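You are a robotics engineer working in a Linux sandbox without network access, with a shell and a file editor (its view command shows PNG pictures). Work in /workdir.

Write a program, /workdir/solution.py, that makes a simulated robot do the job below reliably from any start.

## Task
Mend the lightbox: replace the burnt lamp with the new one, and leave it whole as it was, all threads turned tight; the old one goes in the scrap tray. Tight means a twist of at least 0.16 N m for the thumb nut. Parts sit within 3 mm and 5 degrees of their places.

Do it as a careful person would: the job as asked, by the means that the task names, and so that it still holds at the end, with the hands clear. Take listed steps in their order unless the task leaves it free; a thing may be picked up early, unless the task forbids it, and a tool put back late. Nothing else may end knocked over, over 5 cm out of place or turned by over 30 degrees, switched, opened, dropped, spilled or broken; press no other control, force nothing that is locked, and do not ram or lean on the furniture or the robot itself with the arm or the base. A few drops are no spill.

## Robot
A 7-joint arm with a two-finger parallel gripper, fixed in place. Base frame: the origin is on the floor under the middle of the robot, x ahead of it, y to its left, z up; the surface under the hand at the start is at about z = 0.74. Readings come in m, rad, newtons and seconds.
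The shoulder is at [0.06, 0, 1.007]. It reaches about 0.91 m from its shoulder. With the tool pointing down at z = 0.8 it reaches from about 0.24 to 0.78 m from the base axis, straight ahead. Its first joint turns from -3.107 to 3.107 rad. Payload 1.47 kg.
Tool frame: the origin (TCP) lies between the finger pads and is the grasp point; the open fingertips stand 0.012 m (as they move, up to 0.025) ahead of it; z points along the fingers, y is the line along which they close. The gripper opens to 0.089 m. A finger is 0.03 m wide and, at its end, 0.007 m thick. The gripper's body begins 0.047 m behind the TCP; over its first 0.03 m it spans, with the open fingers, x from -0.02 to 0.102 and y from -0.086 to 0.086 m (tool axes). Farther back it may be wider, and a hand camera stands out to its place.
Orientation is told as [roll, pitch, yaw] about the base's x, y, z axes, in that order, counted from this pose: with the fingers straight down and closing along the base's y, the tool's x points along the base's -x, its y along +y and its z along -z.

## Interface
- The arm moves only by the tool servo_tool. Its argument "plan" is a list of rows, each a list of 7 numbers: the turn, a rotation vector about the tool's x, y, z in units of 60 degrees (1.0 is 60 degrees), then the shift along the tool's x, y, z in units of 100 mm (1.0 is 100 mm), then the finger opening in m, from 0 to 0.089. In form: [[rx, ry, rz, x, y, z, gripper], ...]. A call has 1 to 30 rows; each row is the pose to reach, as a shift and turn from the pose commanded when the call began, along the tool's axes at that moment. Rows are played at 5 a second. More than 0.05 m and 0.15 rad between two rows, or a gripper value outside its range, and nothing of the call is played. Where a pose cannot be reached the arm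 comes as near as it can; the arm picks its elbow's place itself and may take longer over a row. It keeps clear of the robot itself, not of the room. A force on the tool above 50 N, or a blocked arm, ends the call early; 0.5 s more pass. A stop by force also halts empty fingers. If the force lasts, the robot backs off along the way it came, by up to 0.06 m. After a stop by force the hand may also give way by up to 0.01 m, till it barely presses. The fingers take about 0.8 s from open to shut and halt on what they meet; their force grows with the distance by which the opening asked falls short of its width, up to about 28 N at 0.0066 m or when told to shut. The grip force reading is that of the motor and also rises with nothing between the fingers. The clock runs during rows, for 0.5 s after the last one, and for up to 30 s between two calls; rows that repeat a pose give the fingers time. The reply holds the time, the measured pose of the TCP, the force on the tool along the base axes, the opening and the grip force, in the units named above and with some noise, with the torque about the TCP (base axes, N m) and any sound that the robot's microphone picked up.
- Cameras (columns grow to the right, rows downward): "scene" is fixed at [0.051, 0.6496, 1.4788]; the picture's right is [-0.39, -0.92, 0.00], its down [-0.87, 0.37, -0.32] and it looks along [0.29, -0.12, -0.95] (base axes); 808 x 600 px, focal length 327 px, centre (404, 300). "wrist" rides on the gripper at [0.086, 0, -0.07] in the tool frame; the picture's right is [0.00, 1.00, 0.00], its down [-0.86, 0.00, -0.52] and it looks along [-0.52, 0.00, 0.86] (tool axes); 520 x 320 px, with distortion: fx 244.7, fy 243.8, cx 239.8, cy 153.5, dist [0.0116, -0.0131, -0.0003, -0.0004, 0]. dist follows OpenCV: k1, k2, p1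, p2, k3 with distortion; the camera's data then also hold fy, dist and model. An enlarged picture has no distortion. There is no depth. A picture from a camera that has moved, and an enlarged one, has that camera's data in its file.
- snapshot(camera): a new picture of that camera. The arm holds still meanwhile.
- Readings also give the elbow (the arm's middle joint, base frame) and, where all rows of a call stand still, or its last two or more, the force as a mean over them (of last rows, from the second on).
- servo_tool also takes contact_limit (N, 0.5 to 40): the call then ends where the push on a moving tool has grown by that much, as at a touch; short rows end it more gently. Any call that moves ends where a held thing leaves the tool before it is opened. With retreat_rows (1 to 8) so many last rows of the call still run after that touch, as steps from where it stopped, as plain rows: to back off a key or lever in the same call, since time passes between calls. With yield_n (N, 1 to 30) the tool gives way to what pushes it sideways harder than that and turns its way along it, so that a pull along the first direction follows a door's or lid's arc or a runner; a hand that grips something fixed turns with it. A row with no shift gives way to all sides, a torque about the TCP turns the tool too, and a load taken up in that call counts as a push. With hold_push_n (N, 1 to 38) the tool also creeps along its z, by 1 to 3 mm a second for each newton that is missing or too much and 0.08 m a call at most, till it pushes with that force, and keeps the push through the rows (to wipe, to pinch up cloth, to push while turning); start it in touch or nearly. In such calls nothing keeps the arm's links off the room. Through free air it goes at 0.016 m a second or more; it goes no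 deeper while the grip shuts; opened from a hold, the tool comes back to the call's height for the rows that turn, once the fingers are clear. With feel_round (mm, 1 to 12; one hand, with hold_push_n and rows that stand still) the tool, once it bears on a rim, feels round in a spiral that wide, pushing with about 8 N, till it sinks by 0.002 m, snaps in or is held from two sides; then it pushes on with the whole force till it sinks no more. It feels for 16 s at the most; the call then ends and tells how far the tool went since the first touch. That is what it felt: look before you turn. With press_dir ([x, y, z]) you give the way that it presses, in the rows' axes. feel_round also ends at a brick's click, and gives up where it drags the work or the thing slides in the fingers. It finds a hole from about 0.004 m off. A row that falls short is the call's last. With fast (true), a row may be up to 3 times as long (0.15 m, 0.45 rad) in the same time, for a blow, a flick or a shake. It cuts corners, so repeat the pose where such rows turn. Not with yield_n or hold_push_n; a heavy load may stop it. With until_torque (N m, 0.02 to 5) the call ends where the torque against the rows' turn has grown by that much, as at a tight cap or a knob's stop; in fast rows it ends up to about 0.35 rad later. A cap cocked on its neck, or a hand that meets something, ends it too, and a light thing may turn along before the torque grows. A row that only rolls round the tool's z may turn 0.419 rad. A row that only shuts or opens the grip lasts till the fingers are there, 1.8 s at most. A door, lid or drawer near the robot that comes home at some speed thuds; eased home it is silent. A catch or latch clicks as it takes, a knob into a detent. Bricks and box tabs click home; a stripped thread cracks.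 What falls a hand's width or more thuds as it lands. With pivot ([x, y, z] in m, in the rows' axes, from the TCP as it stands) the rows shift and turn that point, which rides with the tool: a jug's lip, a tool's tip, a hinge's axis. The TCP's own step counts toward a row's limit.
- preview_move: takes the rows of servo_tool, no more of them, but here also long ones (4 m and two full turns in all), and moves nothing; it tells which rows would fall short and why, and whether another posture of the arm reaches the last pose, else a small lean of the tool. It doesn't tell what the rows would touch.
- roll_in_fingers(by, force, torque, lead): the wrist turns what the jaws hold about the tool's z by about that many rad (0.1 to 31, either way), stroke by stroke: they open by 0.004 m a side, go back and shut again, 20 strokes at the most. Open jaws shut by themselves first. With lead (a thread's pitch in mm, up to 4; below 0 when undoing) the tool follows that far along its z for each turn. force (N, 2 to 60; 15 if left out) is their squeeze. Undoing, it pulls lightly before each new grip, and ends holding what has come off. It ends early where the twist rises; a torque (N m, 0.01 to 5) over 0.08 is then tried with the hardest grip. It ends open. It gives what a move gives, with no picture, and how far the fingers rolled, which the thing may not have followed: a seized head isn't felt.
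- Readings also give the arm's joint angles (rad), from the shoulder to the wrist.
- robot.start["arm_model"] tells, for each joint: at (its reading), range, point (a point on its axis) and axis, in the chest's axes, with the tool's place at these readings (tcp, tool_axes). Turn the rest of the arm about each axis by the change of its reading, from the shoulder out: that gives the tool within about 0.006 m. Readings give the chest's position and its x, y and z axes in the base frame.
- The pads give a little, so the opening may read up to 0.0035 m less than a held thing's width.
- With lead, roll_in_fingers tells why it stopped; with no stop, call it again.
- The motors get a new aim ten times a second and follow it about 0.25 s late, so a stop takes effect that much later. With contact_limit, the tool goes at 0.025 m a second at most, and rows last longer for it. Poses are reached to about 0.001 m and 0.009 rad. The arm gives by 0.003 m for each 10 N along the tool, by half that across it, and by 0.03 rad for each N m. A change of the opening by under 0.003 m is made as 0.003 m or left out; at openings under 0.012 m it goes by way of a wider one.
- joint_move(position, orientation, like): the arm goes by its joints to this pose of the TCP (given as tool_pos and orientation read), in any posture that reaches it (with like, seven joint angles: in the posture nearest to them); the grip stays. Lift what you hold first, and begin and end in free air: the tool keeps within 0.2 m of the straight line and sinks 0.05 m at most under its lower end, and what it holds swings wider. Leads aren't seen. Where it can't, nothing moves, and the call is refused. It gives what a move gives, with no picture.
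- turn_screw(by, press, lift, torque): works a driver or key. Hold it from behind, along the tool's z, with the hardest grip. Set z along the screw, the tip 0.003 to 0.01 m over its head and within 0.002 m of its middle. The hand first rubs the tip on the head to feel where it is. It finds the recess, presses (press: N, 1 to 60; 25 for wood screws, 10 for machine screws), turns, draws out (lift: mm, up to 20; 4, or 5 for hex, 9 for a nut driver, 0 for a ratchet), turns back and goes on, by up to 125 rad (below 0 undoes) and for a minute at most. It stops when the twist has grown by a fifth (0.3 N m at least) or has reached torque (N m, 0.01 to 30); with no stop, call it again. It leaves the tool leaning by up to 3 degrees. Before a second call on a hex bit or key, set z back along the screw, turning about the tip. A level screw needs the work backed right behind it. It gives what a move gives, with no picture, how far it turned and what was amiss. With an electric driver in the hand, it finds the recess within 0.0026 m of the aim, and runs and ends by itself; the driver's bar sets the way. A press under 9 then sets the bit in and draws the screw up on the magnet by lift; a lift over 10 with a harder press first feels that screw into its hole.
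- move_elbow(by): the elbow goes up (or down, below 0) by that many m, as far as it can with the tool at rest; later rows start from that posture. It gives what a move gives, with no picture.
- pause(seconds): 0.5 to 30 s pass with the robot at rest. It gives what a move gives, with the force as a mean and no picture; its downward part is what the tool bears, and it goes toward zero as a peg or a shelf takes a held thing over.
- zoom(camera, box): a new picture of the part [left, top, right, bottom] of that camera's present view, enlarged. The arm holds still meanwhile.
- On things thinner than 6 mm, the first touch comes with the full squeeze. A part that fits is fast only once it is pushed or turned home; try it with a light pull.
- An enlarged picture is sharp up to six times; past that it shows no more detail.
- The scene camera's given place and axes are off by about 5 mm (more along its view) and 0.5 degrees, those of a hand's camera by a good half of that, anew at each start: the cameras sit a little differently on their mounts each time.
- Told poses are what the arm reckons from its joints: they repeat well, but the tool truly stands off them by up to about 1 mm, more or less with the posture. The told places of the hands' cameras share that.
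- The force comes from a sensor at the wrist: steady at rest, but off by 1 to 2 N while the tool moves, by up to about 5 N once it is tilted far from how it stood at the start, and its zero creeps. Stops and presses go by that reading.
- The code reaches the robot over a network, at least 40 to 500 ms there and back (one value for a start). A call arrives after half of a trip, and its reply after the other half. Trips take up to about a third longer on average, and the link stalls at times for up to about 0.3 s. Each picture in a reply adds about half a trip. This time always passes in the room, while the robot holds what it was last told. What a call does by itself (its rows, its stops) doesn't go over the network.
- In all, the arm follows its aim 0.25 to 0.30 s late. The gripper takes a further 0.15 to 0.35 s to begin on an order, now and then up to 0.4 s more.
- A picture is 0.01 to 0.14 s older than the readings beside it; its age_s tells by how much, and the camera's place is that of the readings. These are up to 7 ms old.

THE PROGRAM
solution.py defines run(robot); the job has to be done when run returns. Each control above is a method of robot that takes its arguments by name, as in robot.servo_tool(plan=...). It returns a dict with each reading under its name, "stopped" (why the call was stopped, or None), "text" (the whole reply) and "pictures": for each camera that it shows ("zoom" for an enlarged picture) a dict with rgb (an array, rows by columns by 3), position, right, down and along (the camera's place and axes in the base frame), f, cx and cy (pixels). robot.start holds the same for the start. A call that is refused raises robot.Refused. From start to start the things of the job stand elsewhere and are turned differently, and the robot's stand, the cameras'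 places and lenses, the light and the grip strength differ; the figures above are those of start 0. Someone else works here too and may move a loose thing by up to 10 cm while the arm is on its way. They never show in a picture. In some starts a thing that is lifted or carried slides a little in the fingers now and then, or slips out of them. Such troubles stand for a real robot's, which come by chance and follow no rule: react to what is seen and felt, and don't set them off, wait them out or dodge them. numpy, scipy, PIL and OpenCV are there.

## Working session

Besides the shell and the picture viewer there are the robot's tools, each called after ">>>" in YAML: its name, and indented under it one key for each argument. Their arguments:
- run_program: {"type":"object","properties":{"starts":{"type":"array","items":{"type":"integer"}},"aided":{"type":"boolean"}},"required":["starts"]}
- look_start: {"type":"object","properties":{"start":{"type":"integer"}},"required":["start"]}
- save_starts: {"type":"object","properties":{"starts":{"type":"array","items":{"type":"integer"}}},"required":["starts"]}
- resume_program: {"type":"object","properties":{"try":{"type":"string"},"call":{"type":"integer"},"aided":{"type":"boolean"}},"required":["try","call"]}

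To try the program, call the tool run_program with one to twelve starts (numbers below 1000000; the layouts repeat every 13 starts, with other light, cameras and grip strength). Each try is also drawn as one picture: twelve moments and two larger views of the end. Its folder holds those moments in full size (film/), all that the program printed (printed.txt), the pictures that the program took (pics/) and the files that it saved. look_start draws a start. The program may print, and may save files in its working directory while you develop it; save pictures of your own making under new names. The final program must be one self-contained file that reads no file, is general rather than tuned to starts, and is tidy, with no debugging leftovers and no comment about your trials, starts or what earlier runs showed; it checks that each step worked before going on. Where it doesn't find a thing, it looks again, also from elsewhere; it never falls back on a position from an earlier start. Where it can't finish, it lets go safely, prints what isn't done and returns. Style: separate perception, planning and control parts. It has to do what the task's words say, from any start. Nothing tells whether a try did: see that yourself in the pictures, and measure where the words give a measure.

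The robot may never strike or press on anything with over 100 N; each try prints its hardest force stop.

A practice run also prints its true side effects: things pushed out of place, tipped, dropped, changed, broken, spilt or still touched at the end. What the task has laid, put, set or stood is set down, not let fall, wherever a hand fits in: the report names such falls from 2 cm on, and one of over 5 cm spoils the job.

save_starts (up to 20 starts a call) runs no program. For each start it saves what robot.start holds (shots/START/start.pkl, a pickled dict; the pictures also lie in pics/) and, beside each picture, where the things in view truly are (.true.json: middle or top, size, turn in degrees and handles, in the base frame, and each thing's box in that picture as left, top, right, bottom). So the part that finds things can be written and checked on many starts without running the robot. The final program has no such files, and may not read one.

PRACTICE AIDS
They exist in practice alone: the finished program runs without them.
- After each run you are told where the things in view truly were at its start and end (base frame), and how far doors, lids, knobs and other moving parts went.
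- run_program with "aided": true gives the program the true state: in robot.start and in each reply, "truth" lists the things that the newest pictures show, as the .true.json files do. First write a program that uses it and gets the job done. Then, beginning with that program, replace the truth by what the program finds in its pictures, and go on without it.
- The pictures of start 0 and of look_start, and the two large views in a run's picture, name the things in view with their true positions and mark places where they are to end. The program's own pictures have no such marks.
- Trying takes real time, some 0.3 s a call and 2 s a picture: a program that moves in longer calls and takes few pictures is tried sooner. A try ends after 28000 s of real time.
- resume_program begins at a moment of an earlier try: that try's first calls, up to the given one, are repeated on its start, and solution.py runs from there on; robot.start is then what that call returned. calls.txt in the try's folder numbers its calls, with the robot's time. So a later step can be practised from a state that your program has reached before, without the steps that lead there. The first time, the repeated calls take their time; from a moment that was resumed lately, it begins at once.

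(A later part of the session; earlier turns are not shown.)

>>> run_program:
  starts: [61,62,63,64,65,66,68,69,70,71,72,73]
  aided: false

```text
start 61: the program ran to its end; ended at 1055 s after 365 calls; force stops 0; side effects: none; picture: runs/034_start61/film.png
truly, at the start (base frame, m): lightbox housing middle [0.749, 0.144, 0.768], turned -46.0 degrees; new lamp middle [0.895, -0.066, 0.75], turned 28.0 degrees; sign face middle [0.749, 0.144, 0.765], turned -46.0 degrees; face frame middle [0.749, 0.144, 0.779], turned -46.0 degrees; thumb nut middle [0.676, 0.221, 0.791], turned -46.0 degrees; thumb nut middle [0.823, 0.067, 0.791], turned -46.0 degrees; scrap tray top [0.561, 0.243, 0.744], turned -45.0 degrees; brown mailer right front ear middle [0.274, 0.321, 0.741], turned to -0.0 degrees (shut 90.0, open 0.0); brown mailer front wall middle [0.184, 0.41, 0.741], turned to 0.0 degrees (shut 90.0, open 0.0); brown mailer right outer wall middle [0.345, 0.38, 0.741], turned to 0.0 degrees (shut 90.0, open 0.0); brown mailer right wall top middle [0.369, 0.355, 0.741], turned to 0.0 degrees (shut 90.0, open 0.0); brown mailer middle [0.249, 0.476, 0.741], turned -45.0 degrees; brown mailer right inner wall middle [0.394, 0.331, 0.741], turned to 0.0 degrees (shut 90.0, open 0.0); brown mailer left front ear middle [0.094, 0.501, 0.741], turned to -0.0 degrees (shut 90.0, open 0.0); brown mailer right back ear middle [0.404, 0.45, 0.741], turned to 0.0 degrees (shut 90.0, open 0.0); brown mailer back wall middle [0.315, 0.541, 0.741], turned to -0.0 degrees (shut 90.0, open 0.0)
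truly, at the end (base frame, m): lightbox housing middle [0.75, 0.144, 0.768], turned -46.0 degrees; sign face middle [0.749, 0.144, 0.765], turned -46.0 degrees; face frame middle [0.75, 0.144, 0.779], turned -46.0 degrees; thumb nut middle [0.676, 0.221, 0.791], turned -39.0 degrees; thumb nut middle [0.823, 0.068, 0.791], turned -74.0 degrees; burnt lamp middle [0.561, 0.242, 0.754], turned 45.0 degrees; scrap tray top [0.561, 0.243, 0.744], turned -45.0 degrees; scrap tray middle [0.561, 0.243, 0.752], turned -45.0 degrees; brown mailer right inner wall middle [0.394, 0.331, 0.741], turned to 0.0 degrees (shut 90.0, open 0.0); brown mailer right wall top middle [0.369, 0.355, 0.741], turned to 0.0 degrees (shut 90.0, open 0.0); brown mailer right front ear middle [0.274, 0.321, 0.741], turned to -0.0 degrees (shut 90.0, open 0.0); brown mailer right outer wall middle [0.345, 0.38, 0.741], turned to 0.0 degrees (shut 90.0, open 0.0)
truly, parts that move: brown mailer right front ear turns from 90 (shut) to 0 (open) degrees: -0 at the start, -0 to -0 on the way, -0 at the end; brown mailer front wall turns from 90 (shut) to 0 (open) degrees: 0 at the start, 0 to 0 on the way, 0 at the end; brown mailer right outer wall turns from 90 (shut) to 0 (open) degrees: 0 at the start, 0 to 0 on the way, 0 at the end; brown mailer right wall top turns from 90 (shut) to 0 (open) degrees: 0 at the start, 0 to 0 on the way, 0 at the end; brown mailer right inner wall turns from 90 (shut) to 0 (open) degrees: 0 at the start, 0 to 0 on the way, 0 at the end; brown mailer left front ear turns from 90 (shut) to 0 (open) degrees: -0 at the start, -0 to -0 on the way, -0 at the end; brown mailer right back ear turns from 90 (shut) to 0 (open) degrees: 0 at the start, 0 to 0 on the way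, 0 at the end; brown mailer back wall turns from 90 (shut) to 0 (open) degrees: -0 at the start, -0 to -0 on the way, -0 at the end
The lightbox is mended.

start 62: the program ran to its end; ended at 958 s after 356 calls; force stops 0; side effects: none; picture: runs/034_start62/film.png
truly, at the start (base frame, m): lightbox housing middle [0.644, -0.085, 0.768], turned -29.0 degrees; new lamp middle [0.718, 0.078, 0.75], turned 79.0 degrees; sign face middle [0.644, -0.085, 0.765], turned -29.0 degrees; face frame middle [0.644, -0.085, 0.779], turned -29.0 degrees; thumb nut middle [0.551, -0.034, 0.791], turned -29.0 degrees; thumb nut middle [0.736, -0.136, 0.791], turned -29.0 degrees; scrap tray top [0.607, 0.207, 0.744], turned 127.0 degrees
truly, at the end (base frame, m): lightbox housing middle [0.643, -0.085, 0.768], turned -29.0 degrees; sign face middle [0.643, -0.084, 0.765], turned -29.0 degrees; face frame middle [0.643, -0.084, 0.779], turned -29.0 degrees; thumb nut middle [0.55, -0.034, 0.791], turned -39.0 degrees; thumb nut middle [0.736, -0.135, 0.791], turned -43.0 degrees; burnt lamp middle [0.608, 0.209, 0.754], turned 37.0 degrees; scrap tray top [0.607, 0.207, 0.744], turned 127.0 degrees; scrap tray middle [0.607, 0.207, 0.752], turned 127.0 degrees
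truly, parts that move: brown mailer right inner wall turns from 90 (shut) to 0 (open) degrees: 0 at the start, 0 to 0 on the way, 0 at the end; brown mailer right wall top turns from 90 (shut) to 0 (open) degrees: 0 at the start, 0 to 0 on the way, 0 at the end; brown mailer right back ear turns from 90 (shut) to 0 (open) degrees: 0 at the start, 0 to 0 on the way, 0 at the end; brown mailer right outer wall turns from 90 (shut) to 0 (open) degrees: 0 at the start, 0 to 0 on the way, 0 at the end; brown mailer right lid wing turns from 90 (shut) to 0 (open) degrees: 0 at the start, 0 to 0 on the way, 0 at the end; brown mailer right front ear turns from 90 (shut) to 0 (open) degrees: -0 at the start, -0 to -0 on the way, -0 at the end; brown mailer front wall turns from 90 (shut) to 0 (open) degrees: 0 at the start, 0 to 0 on the way, 0 at the end; brown mailer back wall turns from 90 (shut) to 0 (open) degrees: -0 at the start, -0 to -0 on the way, -0 at the end
The lightbox is mended.

start 63: the program ran to its end; ended at 926 s after 334 calls; force stops 0; side effects: none; picture: runs/034_start63/film.png
truly, at the start (base frame, m): lightbox housing middle [0.637, 0.187, 0.768], turned -65.0 degrees; new lamp middle [0.527, 0.045, 0.75], turned 33.0 degrees; sign face middle [0.637, 0.187, 0.765], turned -65.0 degrees; face frame middle [0.637, 0.187, 0.779], turned -65.0 degrees; thumb nut middle [0.592, 0.282, 0.791], turned -65.0 degrees; thumb nut middle [0.682, 0.091, 0.791], turned -65.0 degrees; scrap tray top [0.384, 0.349, 0.744], turned -45.0 degrees; scrap tray middle [0.384, 0.349, 0.752], turned -45.0 degrees; brown mailer right inner wall middle [0.217, 0.437, 0.741], turned to 0.0 degrees (shut 90.0, open 0.0); leaflet middle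 [0.753, 0.41, 0.873], turned -54.0 degrees
truly, at the end (base frame, m): lightbox housing middle [0.638, 0.187, 0.768], turned -64.0 degrees; sign face middle [0.638, 0.187, 0.765], turned -64.0 degrees; face frame middle [0.638, 0.187, 0.779], turned -64.0 degrees; thumb nut middle [0.592, 0.283, 0.791], turned -56.0 degrees; thumb nut middle [0.683, 0.092, 0.791], turned -50.0 degrees; burnt lamp middle [0.384, 0.351, 0.754], turned 45.0 degrees; scrap tray top [0.384, 0.349, 0.744], turned -45.0 degrees; scrap tray middle [0.384, 0.349, 0.752], turned -45.0 degrees; leaflet middle [0.753, 0.41, 0.873], turned -54.0 degrees
truly, parts that move: brown mailer right inner wall turns from 90 (shut) to 0 (open) degrees: 0 at the start, 0 to 0 on the way, 0 at the end; brown mailer right lid wing turns from 90 (shut) to 0 (open) degrees: 0 at the start, 0 to 0 on the way, 0 at the end; brown mailer right wall top turns from 90 (shut) to 0 (open) degrees: 0 at the start, 0 to 0 on the way, 0 at the end; brown mailer right back ear turns from 90 (shut) to 0 (open) degrees: 0 at the start, 0 to 0 on the way, 0 at the end; brown mailer right outer wall turns from 90 (shut) to 0 (open) degrees: 0 at the start, 0 to 0 on the way, 0 at the end; brown mailer right front ear turns from 90 (shut) to 0 (open) degrees: -0 at the start, -0 to -0 on the way, -0 at the end; brown mailer front wall turns from 90 (shut) to 0 (open) degrees: 0 at the start, 0 to 0 on the way, 0 at the end; brown mailer lid turns from 90 (shut) to 0 (open) degrees: -0 at the start, -0 to -0 on the way, -0 at the end
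The lightbox is mended.

start 64: the program ran to its end; ended at 952 s after 330 calls; force stops 0; side effects: none; picture: runs/034_start64/film.png
truly, at the start (base frame, m): lightbox housing middle [0.632, 0.003, 0.768], turned -25.0 degrees; new lamp middle [0.715, 0.206, 0.75], turned -45.0 degrees; sign face middle [0.632, 0.003, 0.765], turned -25.0 degrees; face frame middle [0.632, 0.003, 0.779], turned -25.0 degrees; thumb nut middle [0.535, 0.048, 0.791], turned -25.0 degrees; thumb nut middle [0.728, -0.041, 0.791], turned -25.0 degrees; scrap tray top [0.525, 0.278, 0.744], turned -45.0 degrees; brown mailer right front ear middle [0.239, 0.356, 0.741], turned to -0.0 degrees (shut 90.0, open 0.0); brown mailer right wall top middle [0.334, 0.391, 0.741], turned to 0.0 degrees (shut 90.0, open 0.0); brown mailer right outer wall middle [0.309, 0.415, 0.741], turned to 0.0 degrees (shut 90.0, open 0.0); brown mailer right inner wall middle [0.358, 0.367, 0.741], turned to 0.0 degrees (shut 90.0, open 0.0); brown mailer front wall middle [0.148, 0.445, 0.741], turned to 0.0 degrees (shut 90.0, open 0.0); brown mailer right back ear middle [0.369, 0.486, 0.741], turned to 0.0 degrees (shut 90.0, open 0.0); brown mailer middle [0.214, 0.511, 0.741], turned -45.0 degrees; brown mailer back wall middle [0.28, 0.577, 0.741], turned to -0.0 degrees (shut 90.0, open 0.0); scrap tray middle [0.525, 0.278, 0.752], turned -45.0 degrees
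truly, at the end (base frame, m): lightbox housing middle [0.631, 0.002, 0.768], turned -24.0 degrees; sign face middle [0.63, 0.003, 0.765], turned -24.0 degrees; face frame middle [0.631, 0.003, 0.779], turned -24.0 degrees; thumb nut middle [0.534, 0.046, 0.791], turned -36.0 degrees; thumb nut middle [0.727, -0.042, 0.791], turned -46.0 degrees; burnt lamp middle [0.525, 0.281, 0.754], turned 45.0 degrees; scrap tray top [0.525, 0.278, 0.744], turned -45.0 degrees; scrap tray middle [0.525, 0.278, 0.752], turned -45.0 degrees
truly, parts that move: brown mailer right front ear turns from 90 (shut) to 0 (open) degrees: -0 at the start, -0 to -0 on the way, -0 at the end; brown mailer right wall top turns from 90 (shut) to 0 (open) degrees: 0 at the start, 0 to 0 on the way, 0 at the end; brown mailer right outer wall turns from 90 (shut) to 0 (open) degrees: 0 at the start, 0 to 0 on the way, 0 at the end; brown mailer right inner wall turns from 90 (shut) to 0 (open) degrees: 0 at the start, 0 to 0 on the way, 0 at the end; brown mailer front wall turns from 90 (shut) to 0 (open) degrees: 0 at the start, 0 to 0 on the way, 0 at the end; brown mailer right back ear turns from 90 (shut) to 0 (open) degrees: 0 at the start, 0 to 0 on the way, 0 at the end; brown mailer back wall turns from 90 (shut) to 0 (open) degrees: -0 at the start, -0 to -0 on the way, -0 at the end; brown mailer right lid wing turns from 90 (shut) to 0 (open) degrees: 0 at the start, 0 to 0 on the way, 0 at the end
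The lightbox is mended.

start 65: the program ran to its end; ended at 1017 s after 368 calls; force stops 0; side effects: none; picture: runs/034_start65/film.png
truly, at the start (base frame, m): lightbox housing middle [0.442, 0.549, 0.768], turned -14.0 degrees; new lamp middle [0.673, 0.468, 0.75], turned -91.0 degrees; sign face middle [0.442, 0.549, 0.765], turned -14.0 degrees; face frame middle [0.442, 0.549, 0.779], turned -14.0 degrees; thumb nut middle [0.339, 0.575, 0.791], turned -14.0 degrees; thumb nut middle [0.545, 0.524, 0.791], turned -14.0 degrees; scrap tray top [0.225, 0.518, 0.744], turned 0.0 degrees
truly, at the end (base frame, m): lightbox housing middle [0.442, 0.548, 0.768], turned -15.0 degrees; sign face middle [0.441, 0.549, 0.765], turned -15.0 degrees; face frame middle [0.441, 0.549, 0.779], turned -15.0 degrees; thumb nut middle [0.339, 0.575, 0.791], turned -39.0 degrees; thumb nut middle [0.544, 0.522, 0.791], turned 11.0 degrees; burnt lamp middle [0.226, 0.517, 0.754], turned 90.0 degrees; scrap tray top [0.225, 0.518, 0.744], turned 0.0 degrees; scrap tray middle [0.225, 0.518, 0.752], turned 0.0 degrees; brown mailer right inner wall middle [0.044, 0.462, 0.741], turned to 0.0 degrees (shut 90.0, open 0.0); brown mailer right wall top middle [0.01, 0.462, 0.741], turned to 0.0 degrees (shut 90.0, open 0.0)
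truly, parts that move: brown mailer right inner wall turns from 90 (shut) to 0 (open) degrees: 0 at the start, 0 to 0 on the way, 0 at the end; brown mailer right wall top turns from 90 (shut) to 0 (open) degrees: 0 at the start, 0 to 0 on the way, 0 at the end; brown mailer right outer wall turns from 90 (shut) to 0 (open) degrees: 0 at the start, 0 to 0 on the way, 0 at the end; brown mailer right back ear turns from 90 (shut) to 0 (open) degrees: 0 at the start, 0 to 0 on the way, 0 at the end; brown mailer right lid wing turns from 90 (shut) to 0 (open) degrees: 0 at the start, 0 to 0 on the way, 0 at the end; brown mailer right front ear turns from 90 (shut) to 0 (open) degrees: -0 at the start, -0 to -0 on the way, -0 at the end; brown mailer back wall turns from 90 (shut) to 0 (open) degrees: -0 at the start, -0 to -0 on the way, -0 at the end; brown mailer front wall turns from 90 (shut) to 0 (open) degrees: 0 at the start, 0 to 0 on the way, 0 at the end
The lightbox is mended.

start 66: the program ran to its end; ended at 1095 s after 381 calls; force stops 0; side effects: none; picture: runs/034_start66/film.png
truly, at the start (base frame, m): lightbox housing middle [0.631, 0.099, 0.768], turned -20.0 degrees; new lamp middle [0.845, 0.035, 0.75], turned -155.0 degrees; sign face middle [0.631, 0.099, 0.765], turned -20.0 degrees; face frame middle [0.631, 0.099, 0.779], turned -20.0 degrees; thumb nut middle [0.531, 0.136, 0.791], turned -20.0 degrees; thumb nut middle [0.731, 0.063, 0.791], turned -20.0 degrees; scrap tray top [0.455, 0.278, 0.744], turned -45.0 degrees; scrap tray middle [0.455, 0.278, 0.752], turned -45.0 degrees; brown mailer right inner wall middle [0.287, 0.367, 0.741], turned to 0.0 degrees (shut 90.0, open 0.0); brown mailer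 right wall top middle [0.263, 0.391, 0.741], turned to 0.0 degrees (shut 90.0, open 0.0); brown mailer right front ear middle [0.168, 0.356, 0.741], turned to -0.0 degrees (shut 90.0, open 0.0); brown mailer right outer wall middle [0.239, 0.415, 0.741], turned to 0.0 degrees (shut 90.0, open 0.0); brown mailer right back ear middle [0.298, 0.486, 0.741], turned to 0.0 degrees (shut 90.0, open 0.0)
truly, at the end (base frame, m): lightbox housing middle [0.63, 0.098, 0.768], turned -20.0 degrees; sign face middle [0.63, 0.099, 0.765], turned -20.0 degrees; face frame middle [0.63, 0.099, 0.779], turned -20.0 degrees; thumb nut middle [0.531, 0.134, 0.791], turned -11.0 degrees; thumb nut middle [0.73, 0.062, 0.791], turned 171.0 degrees; burnt lamp middle [0.455, 0.28, 0.754], turned 45.0 degrees; scrap tray top [0.455, 0.278, 0.744], turned -45.0 degrees; scrap tray middle [0.455, 0.278, 0.752], turned -45.0 degrees
truly, parts that move: brown mailer right inner wall turns from 90 (shut) to 0 (open) degrees: 0 at the start, 0 to 0 on the way, 0 at the end; brown mailer right wall top turns from 90 (shut) to 0 (open) degrees: 0 at the start, 0 to 0 on the way, 0 at the end; brown mailer right front ear turns from 90 (shut) to 0 (open) degrees: -0 at the start, -0 to -0 on the way, -0 at the end; brown mailer right outer wall turns from 90 (shut) to 0 (open) degrees: 0 at the start, 0 to 0 on the way, 0 at the end; brown mailer right back ear turns from 90 (shut) to 0 (open) degrees: 0 at the start, 0 to 0 on the way, 0 at the end; brown mailer right lid wing turns from 90 (shut) to 0 (open) degrees: 0 at the start, 0 to 0 on the way, 0 at the end; brown mailer back wall turns from 90 (shut) to 0 (open) degrees: -0 at the start, -0 to -0 on the way, -0 at the end; brown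 mailer front wall turns from 90 (shut) to 0 (open) degrees: 0 at the start, 0 to 0 on the way, 0 at the end
Mishap: it slipped out of the fingers
The lightbox is mended.

start 68: the program ran to its end; ended at 1034 s after 362 calls; force stops 0; side effects: none; picture: runs/034_start68/film.png
truly, at the start (base frame, m): lightbox housing middle [0.643, 0.233, 0.768], turned -81.0 degrees; new lamp middle [0.722, 0.03, 0.75], turned -154.0 degrees; sign face middle [0.643, 0.233, 0.765], turned -81.0 degrees; face frame middle [0.643, 0.233, 0.779], turned -81.0 degrees; thumb nut middle [0.626, 0.337, 0.791], turned -81.0 degrees; thumb nut middle [0.66, 0.128, 0.791], turned -81.0 degrees; scrap tray top [0.384, 0.349, 0.744], turned -45.0 degrees
truly, at the end (base frame, m): lightbox housing middle [0.642, 0.233, 0.768], turned -81.0 degrees; sign face middle [0.642, 0.232, 0.765], turned -81.0 degrees; face frame middle [0.642, 0.232, 0.779], turned -81.0 degrees; thumb nut middle [0.626, 0.337, 0.791], turned -75.0 degrees; thumb nut middle [0.659, 0.128, 0.791], turned -84.0 degrees; burnt lamp middle [0.385, 0.351, 0.754], turned -135.0 degrees; scrap tray top [0.384, 0.349, 0.744], turned -45.0 degrees; scrap tray middle [0.384, 0.349, 0.752], turned -45.0 degrees; brown mailer right inner wall middle [0.217, 0.437, 0.741], turned to 0.0 degrees (shut 90.0, open 0.0)
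truly, parts that move: brown mailer right inner wall turns from 90 (shut) to 0 (open) degrees: 0 at the start, 0 to 0 on the way, 0 at the end; brown mailer right back ear turns from 90 (shut) to 0 (open) degrees: 0 at the start, 0 to 0 on the way, 0 at the end; brown mailer right wall top turns from 90 (shut) to 0 (open) degrees: 0 at the start, 0 to 0 on the way, 0 at the end; brown mailer right lid wing turns from 90 (shut) to 0 (open) degrees: 0 at the start, 0 to 0 on the way, 0 at the end; brown mailer right outer wall turns from 90 (shut) to 0 (open) degrees: 0 at the start, 0 to 0 on the way, 0 at the end; brown mailer right front ear turns from 90 (shut) to 0 (open) degrees: -0 at the start, -0 to -0 on the way, -0 at the end; brown mailer back wall turns from 90 (shut) to 0 (open) degrees: -0 at the start, -0 to -0 on the way, -0 at the end; brown mailer lid turns from 90 (shut) to 0 (open) degrees: -0 at the start, -0 to -0 on the way, -0 at the end
Mishap: it slipped out of the fingers
The lightbox is mended.

start 69: the program ran to its end; ended at 1123 s after 381 calls; force stops 0; side effects: none; picture: runs/034_start69/film.png
truly, at the start (base frame, m): lightbox housing middle [0.709, 0.06, 0.768], turned 0.0 degrees; new lamp middle [0.886, -0.097, 0.75], turned 68.0 degrees; sign face middle [0.709, 0.06, 0.765], turned 0.0 degrees; face frame middle [0.709, 0.06, 0.779], turned 0.0 degrees; thumb nut middle [0.603, 0.06, 0.791], turned 0.0 degrees; thumb nut middle [0.815, 0.06, 0.791], turned 0.0 degrees; scrap tray top [0.525, 0.207, 0.744], turned -45.0 degrees; brown mailer right inner wall middle [0.358, 0.296, 0.741], turned to 0.0 degrees (shut 90.0, open 0.0); brown mailer right wall top middle [0.334, 0.32, 0.741],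 turned to 0.0 degrees (shut 90.0, open 0.0); brown mailer right outer wall middle [0.309, 0.345, 0.741], turned to 0.0 degrees (shut 90.0, open 0.0); brown mailer right back ear middle [0.369, 0.415, 0.741], turned to 0.0 degrees (shut 90.0, open 0.0); brown mailer right front ear middle [0.239, 0.285, 0.741], turned to -0.0 degrees (shut 90.0, open 0.0); scrap tray middle [0.525, 0.207, 0.752], turned -45.0 degrees; brown mailer right lid wing middle [0.427, 0.49, 0.741], turned to 0.0 degrees (shut 90.0, open 0.0); brown mailer middle [0.214, 0.44, 0.741], turned -45.0 degrees; brown mailer back wall middle [0.28, 0.506, 0.741], turned to -0.0 degrees (shut 90.0, open 0.0)
truly, at the end (base frame, m): lightbox housing middle [0.709, 0.061, 0.768], turned 0.0 degrees; sign face middle [0.709, 0.06, 0.765], turned 0.0 degrees; face frame middle [0.709, 0.06, 0.779], turned 0.0 degrees; thumb nut middle [0.603, 0.061, 0.791], turned -1.0 degrees; thumb nut middle [0.815, 0.061, 0.791], turned 20.0 degrees; burnt lamp middle [0.525, 0.207, 0.754], turned 46.0 degrees; scrap tray top [0.525, 0.207, 0.744], turned -45.0 degrees; scrap tray middle [0.525, 0.207, 0.752], turned -45.0 degrees; brown mailer right inner wall middle [0.358, 0.296, 0.741], turned to 0.0 degrees (shut 90.0, open 0.0); brown mailer right wall top middle [0.334, 0.32, 0.741], turned to 0.0 degrees (shut 90.0, open 0.0); brown mailer right outer wall middle [0.309, 0.345, 0.741], turned to 0.0 degrees (shut 90.0, open 0.0); brown mailer right front ear middle [0.239, 0.285, 0.741], turned to -0.0 degrees (shut 90.0, open 0.0); leaflet middle [0.868, 0.271, 0.873], turned -41.0 degrees; brown mailer right back ear middle [0.369, 0.415, 0.741], turned to 0.0 degrees (shut 90.0, open 0.0)
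truly, parts that move: brown mailer right inner wall turns from 90 (shut) to 0 (open) degrees: 0 at the start, 0 to 0 on the way, 0 at the end; brown mailer right wall top turns from 90 (shut) to 0 (open) degrees: 0 at the start, 0 to 0 on the way, 0 at the end; brown mailer right outer wall turns from 90 (shut) to 0 (open) degrees: 0 at the start, 0 to 0 on the way, 0 at the end; brown mailer right back ear turns from 90 (shut) to 0 (open) degrees: 0 at the start, 0 to 0 on the way, 0 at the end; brown mailer right front ear turns from 90 (shut) to 0 (open) degrees: -0 at the start, -0 to -0 on the way, -0 at the end; brown mailer right lid wing turns from 90 (shut) to 0 (open) degrees: 0 at the start, 0 to 0 on the way, 0 at the end; brown mailer back wall turns from 90 (shut) to 0 (open) degrees: -0 at the start, -0 to -0 on the way, -0 at the end; brown mailer lid turns from 90 (shut) to 0 (open) degrees: -0 at the start, -0 to -0 on the way, -0 at the end
Mishap: it slipped out of the fingers
The lightbox is mended.

start 70: the program ran to its end; ended at 1360 s after 466 calls; force stops 0; side effects: none; picture: runs/034_start70/film.png
truly, at the start (base frame, m): lightbox housing middle [0.698, 0.063, 0.768], turned 19.0 degrees; new lamp middle [0.838, -0.027, 0.75], turned -120.0 degrees; sign face middle [0.698, 0.063, 0.765], turned 19.0 degrees; face frame middle [0.698, 0.063, 0.779], turned 19.0 degrees; thumb nut middle [0.598, 0.029, 0.791], turned 19.0 degrees; thumb nut middle [0.799, 0.097, 0.791], turned 19.0 degrees; scrap tray top [0.561, 0.243, 0.744], turned -45.0 degrees; brown mailer right inner wall middle [0.394, 0.331, 0.741], turned to 0.0 degrees (shut 90.0, open 0.0); brown mailer right wall top middle [0.369, 0.355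, 0.741], turned to 0.0 degrees (shut 90.0, open 0.0); brown mailer right outer wall middle [0.345, 0.38, 0.741], turned to 0.0 degrees (shut 90.0, open 0.0); scrap tray middle [0.561, 0.243, 0.752], turned -45.0 degrees; brown mailer right back ear middle [0.404, 0.45, 0.741], turned to 0.0 degrees (shut 90.0, open 0.0); brown mailer right front ear middle [0.274, 0.321, 0.741], turned to -0.0 degrees (shut 90.0, open 0.0); brown mailer right lid wing middle [0.462, 0.525, 0.741], turned to 0.0 degrees (shut 90.0, open 0.0); brown mailer middle [0.249, 0.476, 0.741], turned -45.0 degrees; brown mailer back wall middle [0.315, 0.541, 0.741], turned to -0.0 degrees (shut 90.0, open 0.0)
truly, at the end (base frame, m): lightbox housing middle [0.699, 0.062, 0.768], turned 18.0 degrees; sign face middle [0.698, 0.063, 0.765], turned 18.0 degrees; face frame middle [0.699, 0.063, 0.779], turned 18.0 degrees; thumb nut middle [0.598, 0.029, 0.791], turned 44.0 degrees; thumb nut middle [0.799, 0.096, 0.791], turned 27.0 degrees; burnt lamp middle [0.561, 0.244, 0.754], turned 45.0 degrees; scrap tray top [0.561, 0.243, 0.744], turned -45.0 degrees; scrap tray middle [0.561, 0.243, 0.752], turned -45.0 degrees; brown mailer right inner wall middle [0.394, 0.331, 0.741], turned to 0.0 degrees (shut 90.0, open 0.0); brown mailer right wall top middle [0.369, 0.355, 0.741], turned to 0.0 degrees (shut 90.0, open 0.0); brown mailer right front ear middle [0.274, 0.321, 0.741], turned to -0.0 degrees (shut 90.0, open 0.0); brown mailer right outer wall middle [0.345, 0.38, 0.741], turned to 0.0 degrees (shut 90.0, open 0.0)
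truly, parts that move: brown mailer right inner wall turns from 90 (shut) to 0 (open) degrees: 0 at the start, 0 to 0 on the way, 0 at the end; brown mailer right wall top turns from 90 (shut) to 0 (open) degrees: 0 at the start, 0 to 0 on the way, 0 at the end; brown mailer right outer wall turns from 90 (shut) to 0 (open) degrees: 0 at the start, 0 to 0 on the way, 0 at the end; brown mailer right back ear turns from 90 (shut) to 0 (open) degrees: 0 at the start, 0 to 0 on the way, 0 at the end; brown mailer right front ear turns from 90 (shut) to 0 (open) degrees: -0 at the start, -0 to -0 on the way, -0 at the end; brown mailer right lid wing turns from 90 (shut) to 0 (open) degrees: 0 at the start, 0 to 0 on the way, 0 at the end; brown mailer back wall turns from 90 (shut) to 0 (open) degrees: -0 at the start, -0 to -0 on the way, -0 at the end; brown mailer front wall turns from 90 (shut) to 0 (open) degrees: 0 at the start, 0 to 0 on the way, 0 at the end
Mishap: the thumb nut does not sit right
The lightbox is mended.

start 71: the program ran to its end; ended at 1027 s after 356 calls; force stops 0; side effects: none; picture: runs/034_start71/film.png
truly, at the start (base frame, m): lightbox housing middle [0.553, 0.182, 0.768], turned -34.0 degrees; new lamp middle [0.75, 0.223, 0.75], turned -81.0 degrees; sign face middle [0.553, 0.182, 0.765], turned -34.0 degrees; face frame middle [0.553, 0.182, 0.779], turned -34.0 degrees; thumb nut middle [0.465, 0.241, 0.791], turned -34.0 degrees; thumb nut middle [0.641, 0.122, 0.791], turned -34.0 degrees; scrap tray top [0.455, 0.419, 0.744], turned -45.0 degrees; brown mailer right inner wall middle [0.287, 0.508, 0.741], turned to 0.0 degrees (shut 90.0, open 0.0); brown mailer right wall top middle [0.263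, 0.532, 0.741], turned to 0.0 degrees (shut 90.0, open 0.0); scrap tray middle [0.455, 0.419, 0.752], turned -45.0 degrees; brown mailer right front ear middle [0.168, 0.497, 0.741], turned to -0.0 degrees (shut 90.0, open 0.0); brown mailer right outer wall middle [0.239, 0.557, 0.741], turned to 0.0 degrees (shut 90.0, open 0.0); brown mailer right back ear middle [0.298, 0.627, 0.741], turned to 0.0 degrees (shut 90.0, open 0.0); brown mailer front wall middle [0.077, 0.587, 0.741], turned to 0.0 degrees (shut 90.0, open 0.0); brown mailer middle [0.143, 0.652, 0.741], turned -45.0 degrees
truly, at the end (base frame, m): lightbox housing middle [0.553, 0.182, 0.768], turned -34.0 degrees; sign face middle [0.554, 0.182, 0.765], turned -34.0 degrees; face frame middle [0.553, 0.182, 0.779], turned -34.0 degrees; thumb nut middle [0.465, 0.24, 0.791], turned -10.0 degrees; thumb nut middle [0.642, 0.123, 0.791], turned -42.0 degrees; burnt lamp middle [0.455, 0.422, 0.754], turned 46.0 degrees; scrap tray top [0.455, 0.419, 0.744], turned -45.0 degrees; scrap tray middle [0.455, 0.419, 0.752], turned -45.0 degrees
truly, parts that move: brown mailer right inner wall turns from 90 (shut) to 0 (open) degrees: 0 at the start, 0 to 0 on the way, 0 at the end; brown mailer right wall top turns from 90 (shut) to 0 (open) degrees: 0 at the start, 0 to 0 on the way, 0 at the end; brown mailer right front ear turns from 90 (shut) to 0 (open) degrees: -0 at the start, -0 to -0 on the way, -0 at the end; brown mailer right outer wall turns from 90 (shut) to 0 (open) degrees: 0 at the start, 0 to 0 on the way, 0 at the end; brown mailer right back ear turns from 90 (shut) to 0 (open) degrees: 0 at the start, 0 to 0 on the way, 0 at the end; brown mailer front wall turns from 90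 (shut) to 0 (open) degrees: 0 at the start, 0 to 0 on the way, 0 at the end; brown mailer right lid wing turns from 90 (shut) to 0 (open) degrees: 0 at the start, 0 to 0 on the way, 0 at the end; brown mailer back wall turns from 90 (shut) to 0 (open) degrees: -0 at the start, -0 to -0 on the way, -0 at the end
The lightbox is mended.

start 72: the program ran to its end; ended at 1110 s after 404 calls; force stops 0; side effects: none; picture: runs/034_start72/film.png
truly, at the start (base frame, m): lightbox housing middle [0.728, -0.108, 0.768], turned -63.0 degrees; new lamp middle [0.909, -0.006, 0.75], turned 22.0 degrees; sign face middle [0.728, -0.108, 0.765], turned -63.0 degrees; face frame middle [0.728, -0.108, 0.779], turned -63.0 degrees; thumb nut middle [0.68, -0.013, 0.791], turned -63.0 degrees; thumb nut middle [0.777, -0.202, 0.791], turned -63.0 degrees; scrap tray top [0.557, 0.096, 0.744], turned 123.0 degrees; brown mailer right inner wall middle [0.394, 0.261, 0.741], turned to 0.0 degrees (shut 90.0, open 0.0); scrap tray middle [0.557, 0.096, 0.752], turned 123.0 degrees; brown mailer right wall top middle [0.369, 0.285, 0.741], turned to 0.0 degrees (shut 90.0, open 0.0); brown mailer right front ear middle [0.274, 0.25, 0.741], turned to -0.0 degrees (shut 90.0, open 0.0); brown mailer right outer wall middle [0.345, 0.309, 0.741], turned to 0.0 degrees (shut 90.0, open 0.0); brown mailer right back ear middle [0.404, 0.38, 0.741], turned to 0.0 degrees (shut 90.0, open 0.0); brown mailer front wall middle [0.184, 0.339, 0.741], turned to 0.0 degrees (shut 90.0, open 0.0); brown mailer middle [0.249, 0.405, 0.741], turned -45.0 degrees; brown mailer right lid wing middle [0.462, 0.454, 0.741], turned to 0.0 degrees (shut 90.0, open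 0.0)
truly, at the end (base frame, m): lightbox housing middle [0.728, -0.107, 0.768], turned -63.0 degrees; sign face middle [0.728, -0.108, 0.765], turned -63.0 degrees; face frame middle [0.728, -0.106, 0.779], turned -63.0 degrees; thumb nut middle [0.68, -0.013, 0.791], turned -70.0 degrees; thumb nut middle [0.777, -0.202, 0.791], turned -62.0 degrees; burnt lamp middle [0.557, 0.098, 0.754], turned 34.0 degrees; scrap tray top [0.557, 0.096, 0.744], turned 123.0 degrees; scrap tray middle [0.557, 0.096, 0.752], turned 123.0 degrees
truly, parts that move: brown mailer right inner wall turns from 90 (shut) to 0 (open) degrees: 0 at the start, 0 to 0 on the way, 0 at the end; brown mailer right wall top turns from 90 (shut) to 0 (open) degrees: 0 at the start, 0 to 0 on the way, 0 at the end; brown mailer right front ear turns from 90 (shut) to 0 (open) degrees: -0 at the start, -0 to -0 on the way, -0 at the end; brown mailer right outer wall turns from 90 (shut) to 0 (open) degrees: 0 at the start, 0 to 0 on the way, 0 at the end; brown mailer right back ear turns from 90 (shut) to 0 (open) degrees: 0 at the start, 0 to 0 on the way, 0 at the end; brown mailer front wall turns from 90 (shut) to 0 (open) degrees: 0 at the start, 0 to 0 on the way, 0 at the end; brown mailer right lid wing turns from 90 (shut) to 0 (open) degrees: 0 at the start, 0 to 0 on the way, 0 at the end; brown mailer back wall turns from 90 (shut) to 0 (open) degrees: -0 at the start, -0 to -0 on the way, -0 at the end
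Mishap: it slipped out of the fingers
Mishap: the fingers did not get the face frame
The lightbox is mended.

start 73: the program ran to its end; ended at 1292 s after 462 calls; force stops 0; side effects: none; picture: runs/034_start73/film.png
truly, at the start (base frame, m): lightbox housing middle [0.318, 0.603, 0.768], turned 17.0 degrees; new lamp middle [0.378, 0.408, 0.75], turned -14.0 degrees; sign face middle [0.318, 0.603, 0.765], turned 17.0 degrees; face frame middle [0.318, 0.603, 0.779], turned 17.0 degrees; thumb nut middle [0.217, 0.571, 0.791], turned 17.0 degrees; thumb nut middle [0.419, 0.635, 0.791], turned 17.0 degrees; scrap tray top [0.068, 0.531, 0.744], turned 169.0 degrees; scrap tray middle [0.068, 0.531, 0.752], turned 169.0 degrees
truly, at the end (base frame, m): lightbox housing middle [0.319, 0.604, 0.768], turned 18.0 degrees; sign face middle [0.318, 0.604, 0.765], turned 18.0 degrees; face frame middle [0.319, 0.604, 0.779], turned 18.0 degrees; thumb nut middle [0.218, 0.572, 0.791], turned 30.0 degrees; thumb nut middle [0.42, 0.636, 0.791], turned 6.0 degrees; burnt lamp middle [0.067, 0.533, 0.754], turned 80.0 degrees; scrap tray top [0.068, 0.531, 0.744], turned 169.0 degrees; scrap tray middle [0.068, 0.531, 0.752], turned 169.0 degrees
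truly, parts that move: brown mailer right inner wall turns from 90 (shut) to 0 (open) degrees: 0 at the start, 0 to 0 on the way, 0 at the end; brown mailer right wall top turns from 90 (shut) to 0 (open) degrees: 0 at the start, 0 to 0 on the way, 0 at the end; brown mailer right back ear turns from 90 (shut) to 0 (open) degrees: 0 at the start, 0 to 0 on the way, 0 at the end; brown mailer right outer wall turns from 90 (shut) to 0 (open) degrees: 0 at the start, 0 to 0 on the way, 0 at the end; brown mailer right lid wing turns from 90 (shut) to 0 (open) degrees: 0 at the start, 0 to 0 on the way, 0 at the end; brown mailer right front ear turns from 90 (shut) to 0 (open) degrees: -0 at the start, -0 to -0 on the way, -0 at the end; brown mailer back wall turns from 90 (shut) to 0 (open) degrees: -0 at the start, -0 to -0 on the way, -0 at the end; brown mailer front wall turns from 90 (shut) to 0 (open) degrees: 0 at the start, 0 to 0 on the way, 0 at the end
Mishap: the thumb nut does not sit right
The lightbox is mended.
```

```bash
cd /workdir; ls; ls dev; cat dev/sheet.py; cmp solution.py /tmp/final_034.py && echo same
```

```text
dev
pics
runs
shots
solution.py
src
start0
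as0.py
core.py
dbg.py
dist.py
e1.py
e2.py
e3.py
ed.py
err.py
err2.py
exp_head.py
lg.py
lib0.py
maps.py
mk.sh
mock.py
mont.py
nutfit.py
nutv.py
o1.py
resid.py
rs.py
sheet.py
st.py
t1.py
t2.py
t3.py
t4.py
t5.py
t6.py
t7.py
top.py
v1.py
v2.py
v3.py
v4.py
v5.py
v6.py
"""sheet.py RUN S:BACK...: for each start, the BACK-th wrist picture from the end."""
import sys,glob,cv2,numpy as np
run=sys.argv[1]; tiles=[]
for a in sys.argv[2:]:
    s,k=a.split(':'); f=sorted(glob.glob(f'/workdir/runs/{run}_start{s}/pics/*wrist.png'))[-int(k)]
    im=cv2.imread(f)[:,90:410]; cv2.putText(im,a,(3,18),0,.6,(0,255,0),2); tiles.append(cv2.resize(im,(240,240),interpolation=cv2.INTER_AREA))
while len(tiles)%6: tiles.append(tiles[0]*0)
cv2.imwrite('/tmp/m.png',np.vstack([np.hstack(tiles[i:i+6]) for i in range(0,len(tiles),6)]))
same
```

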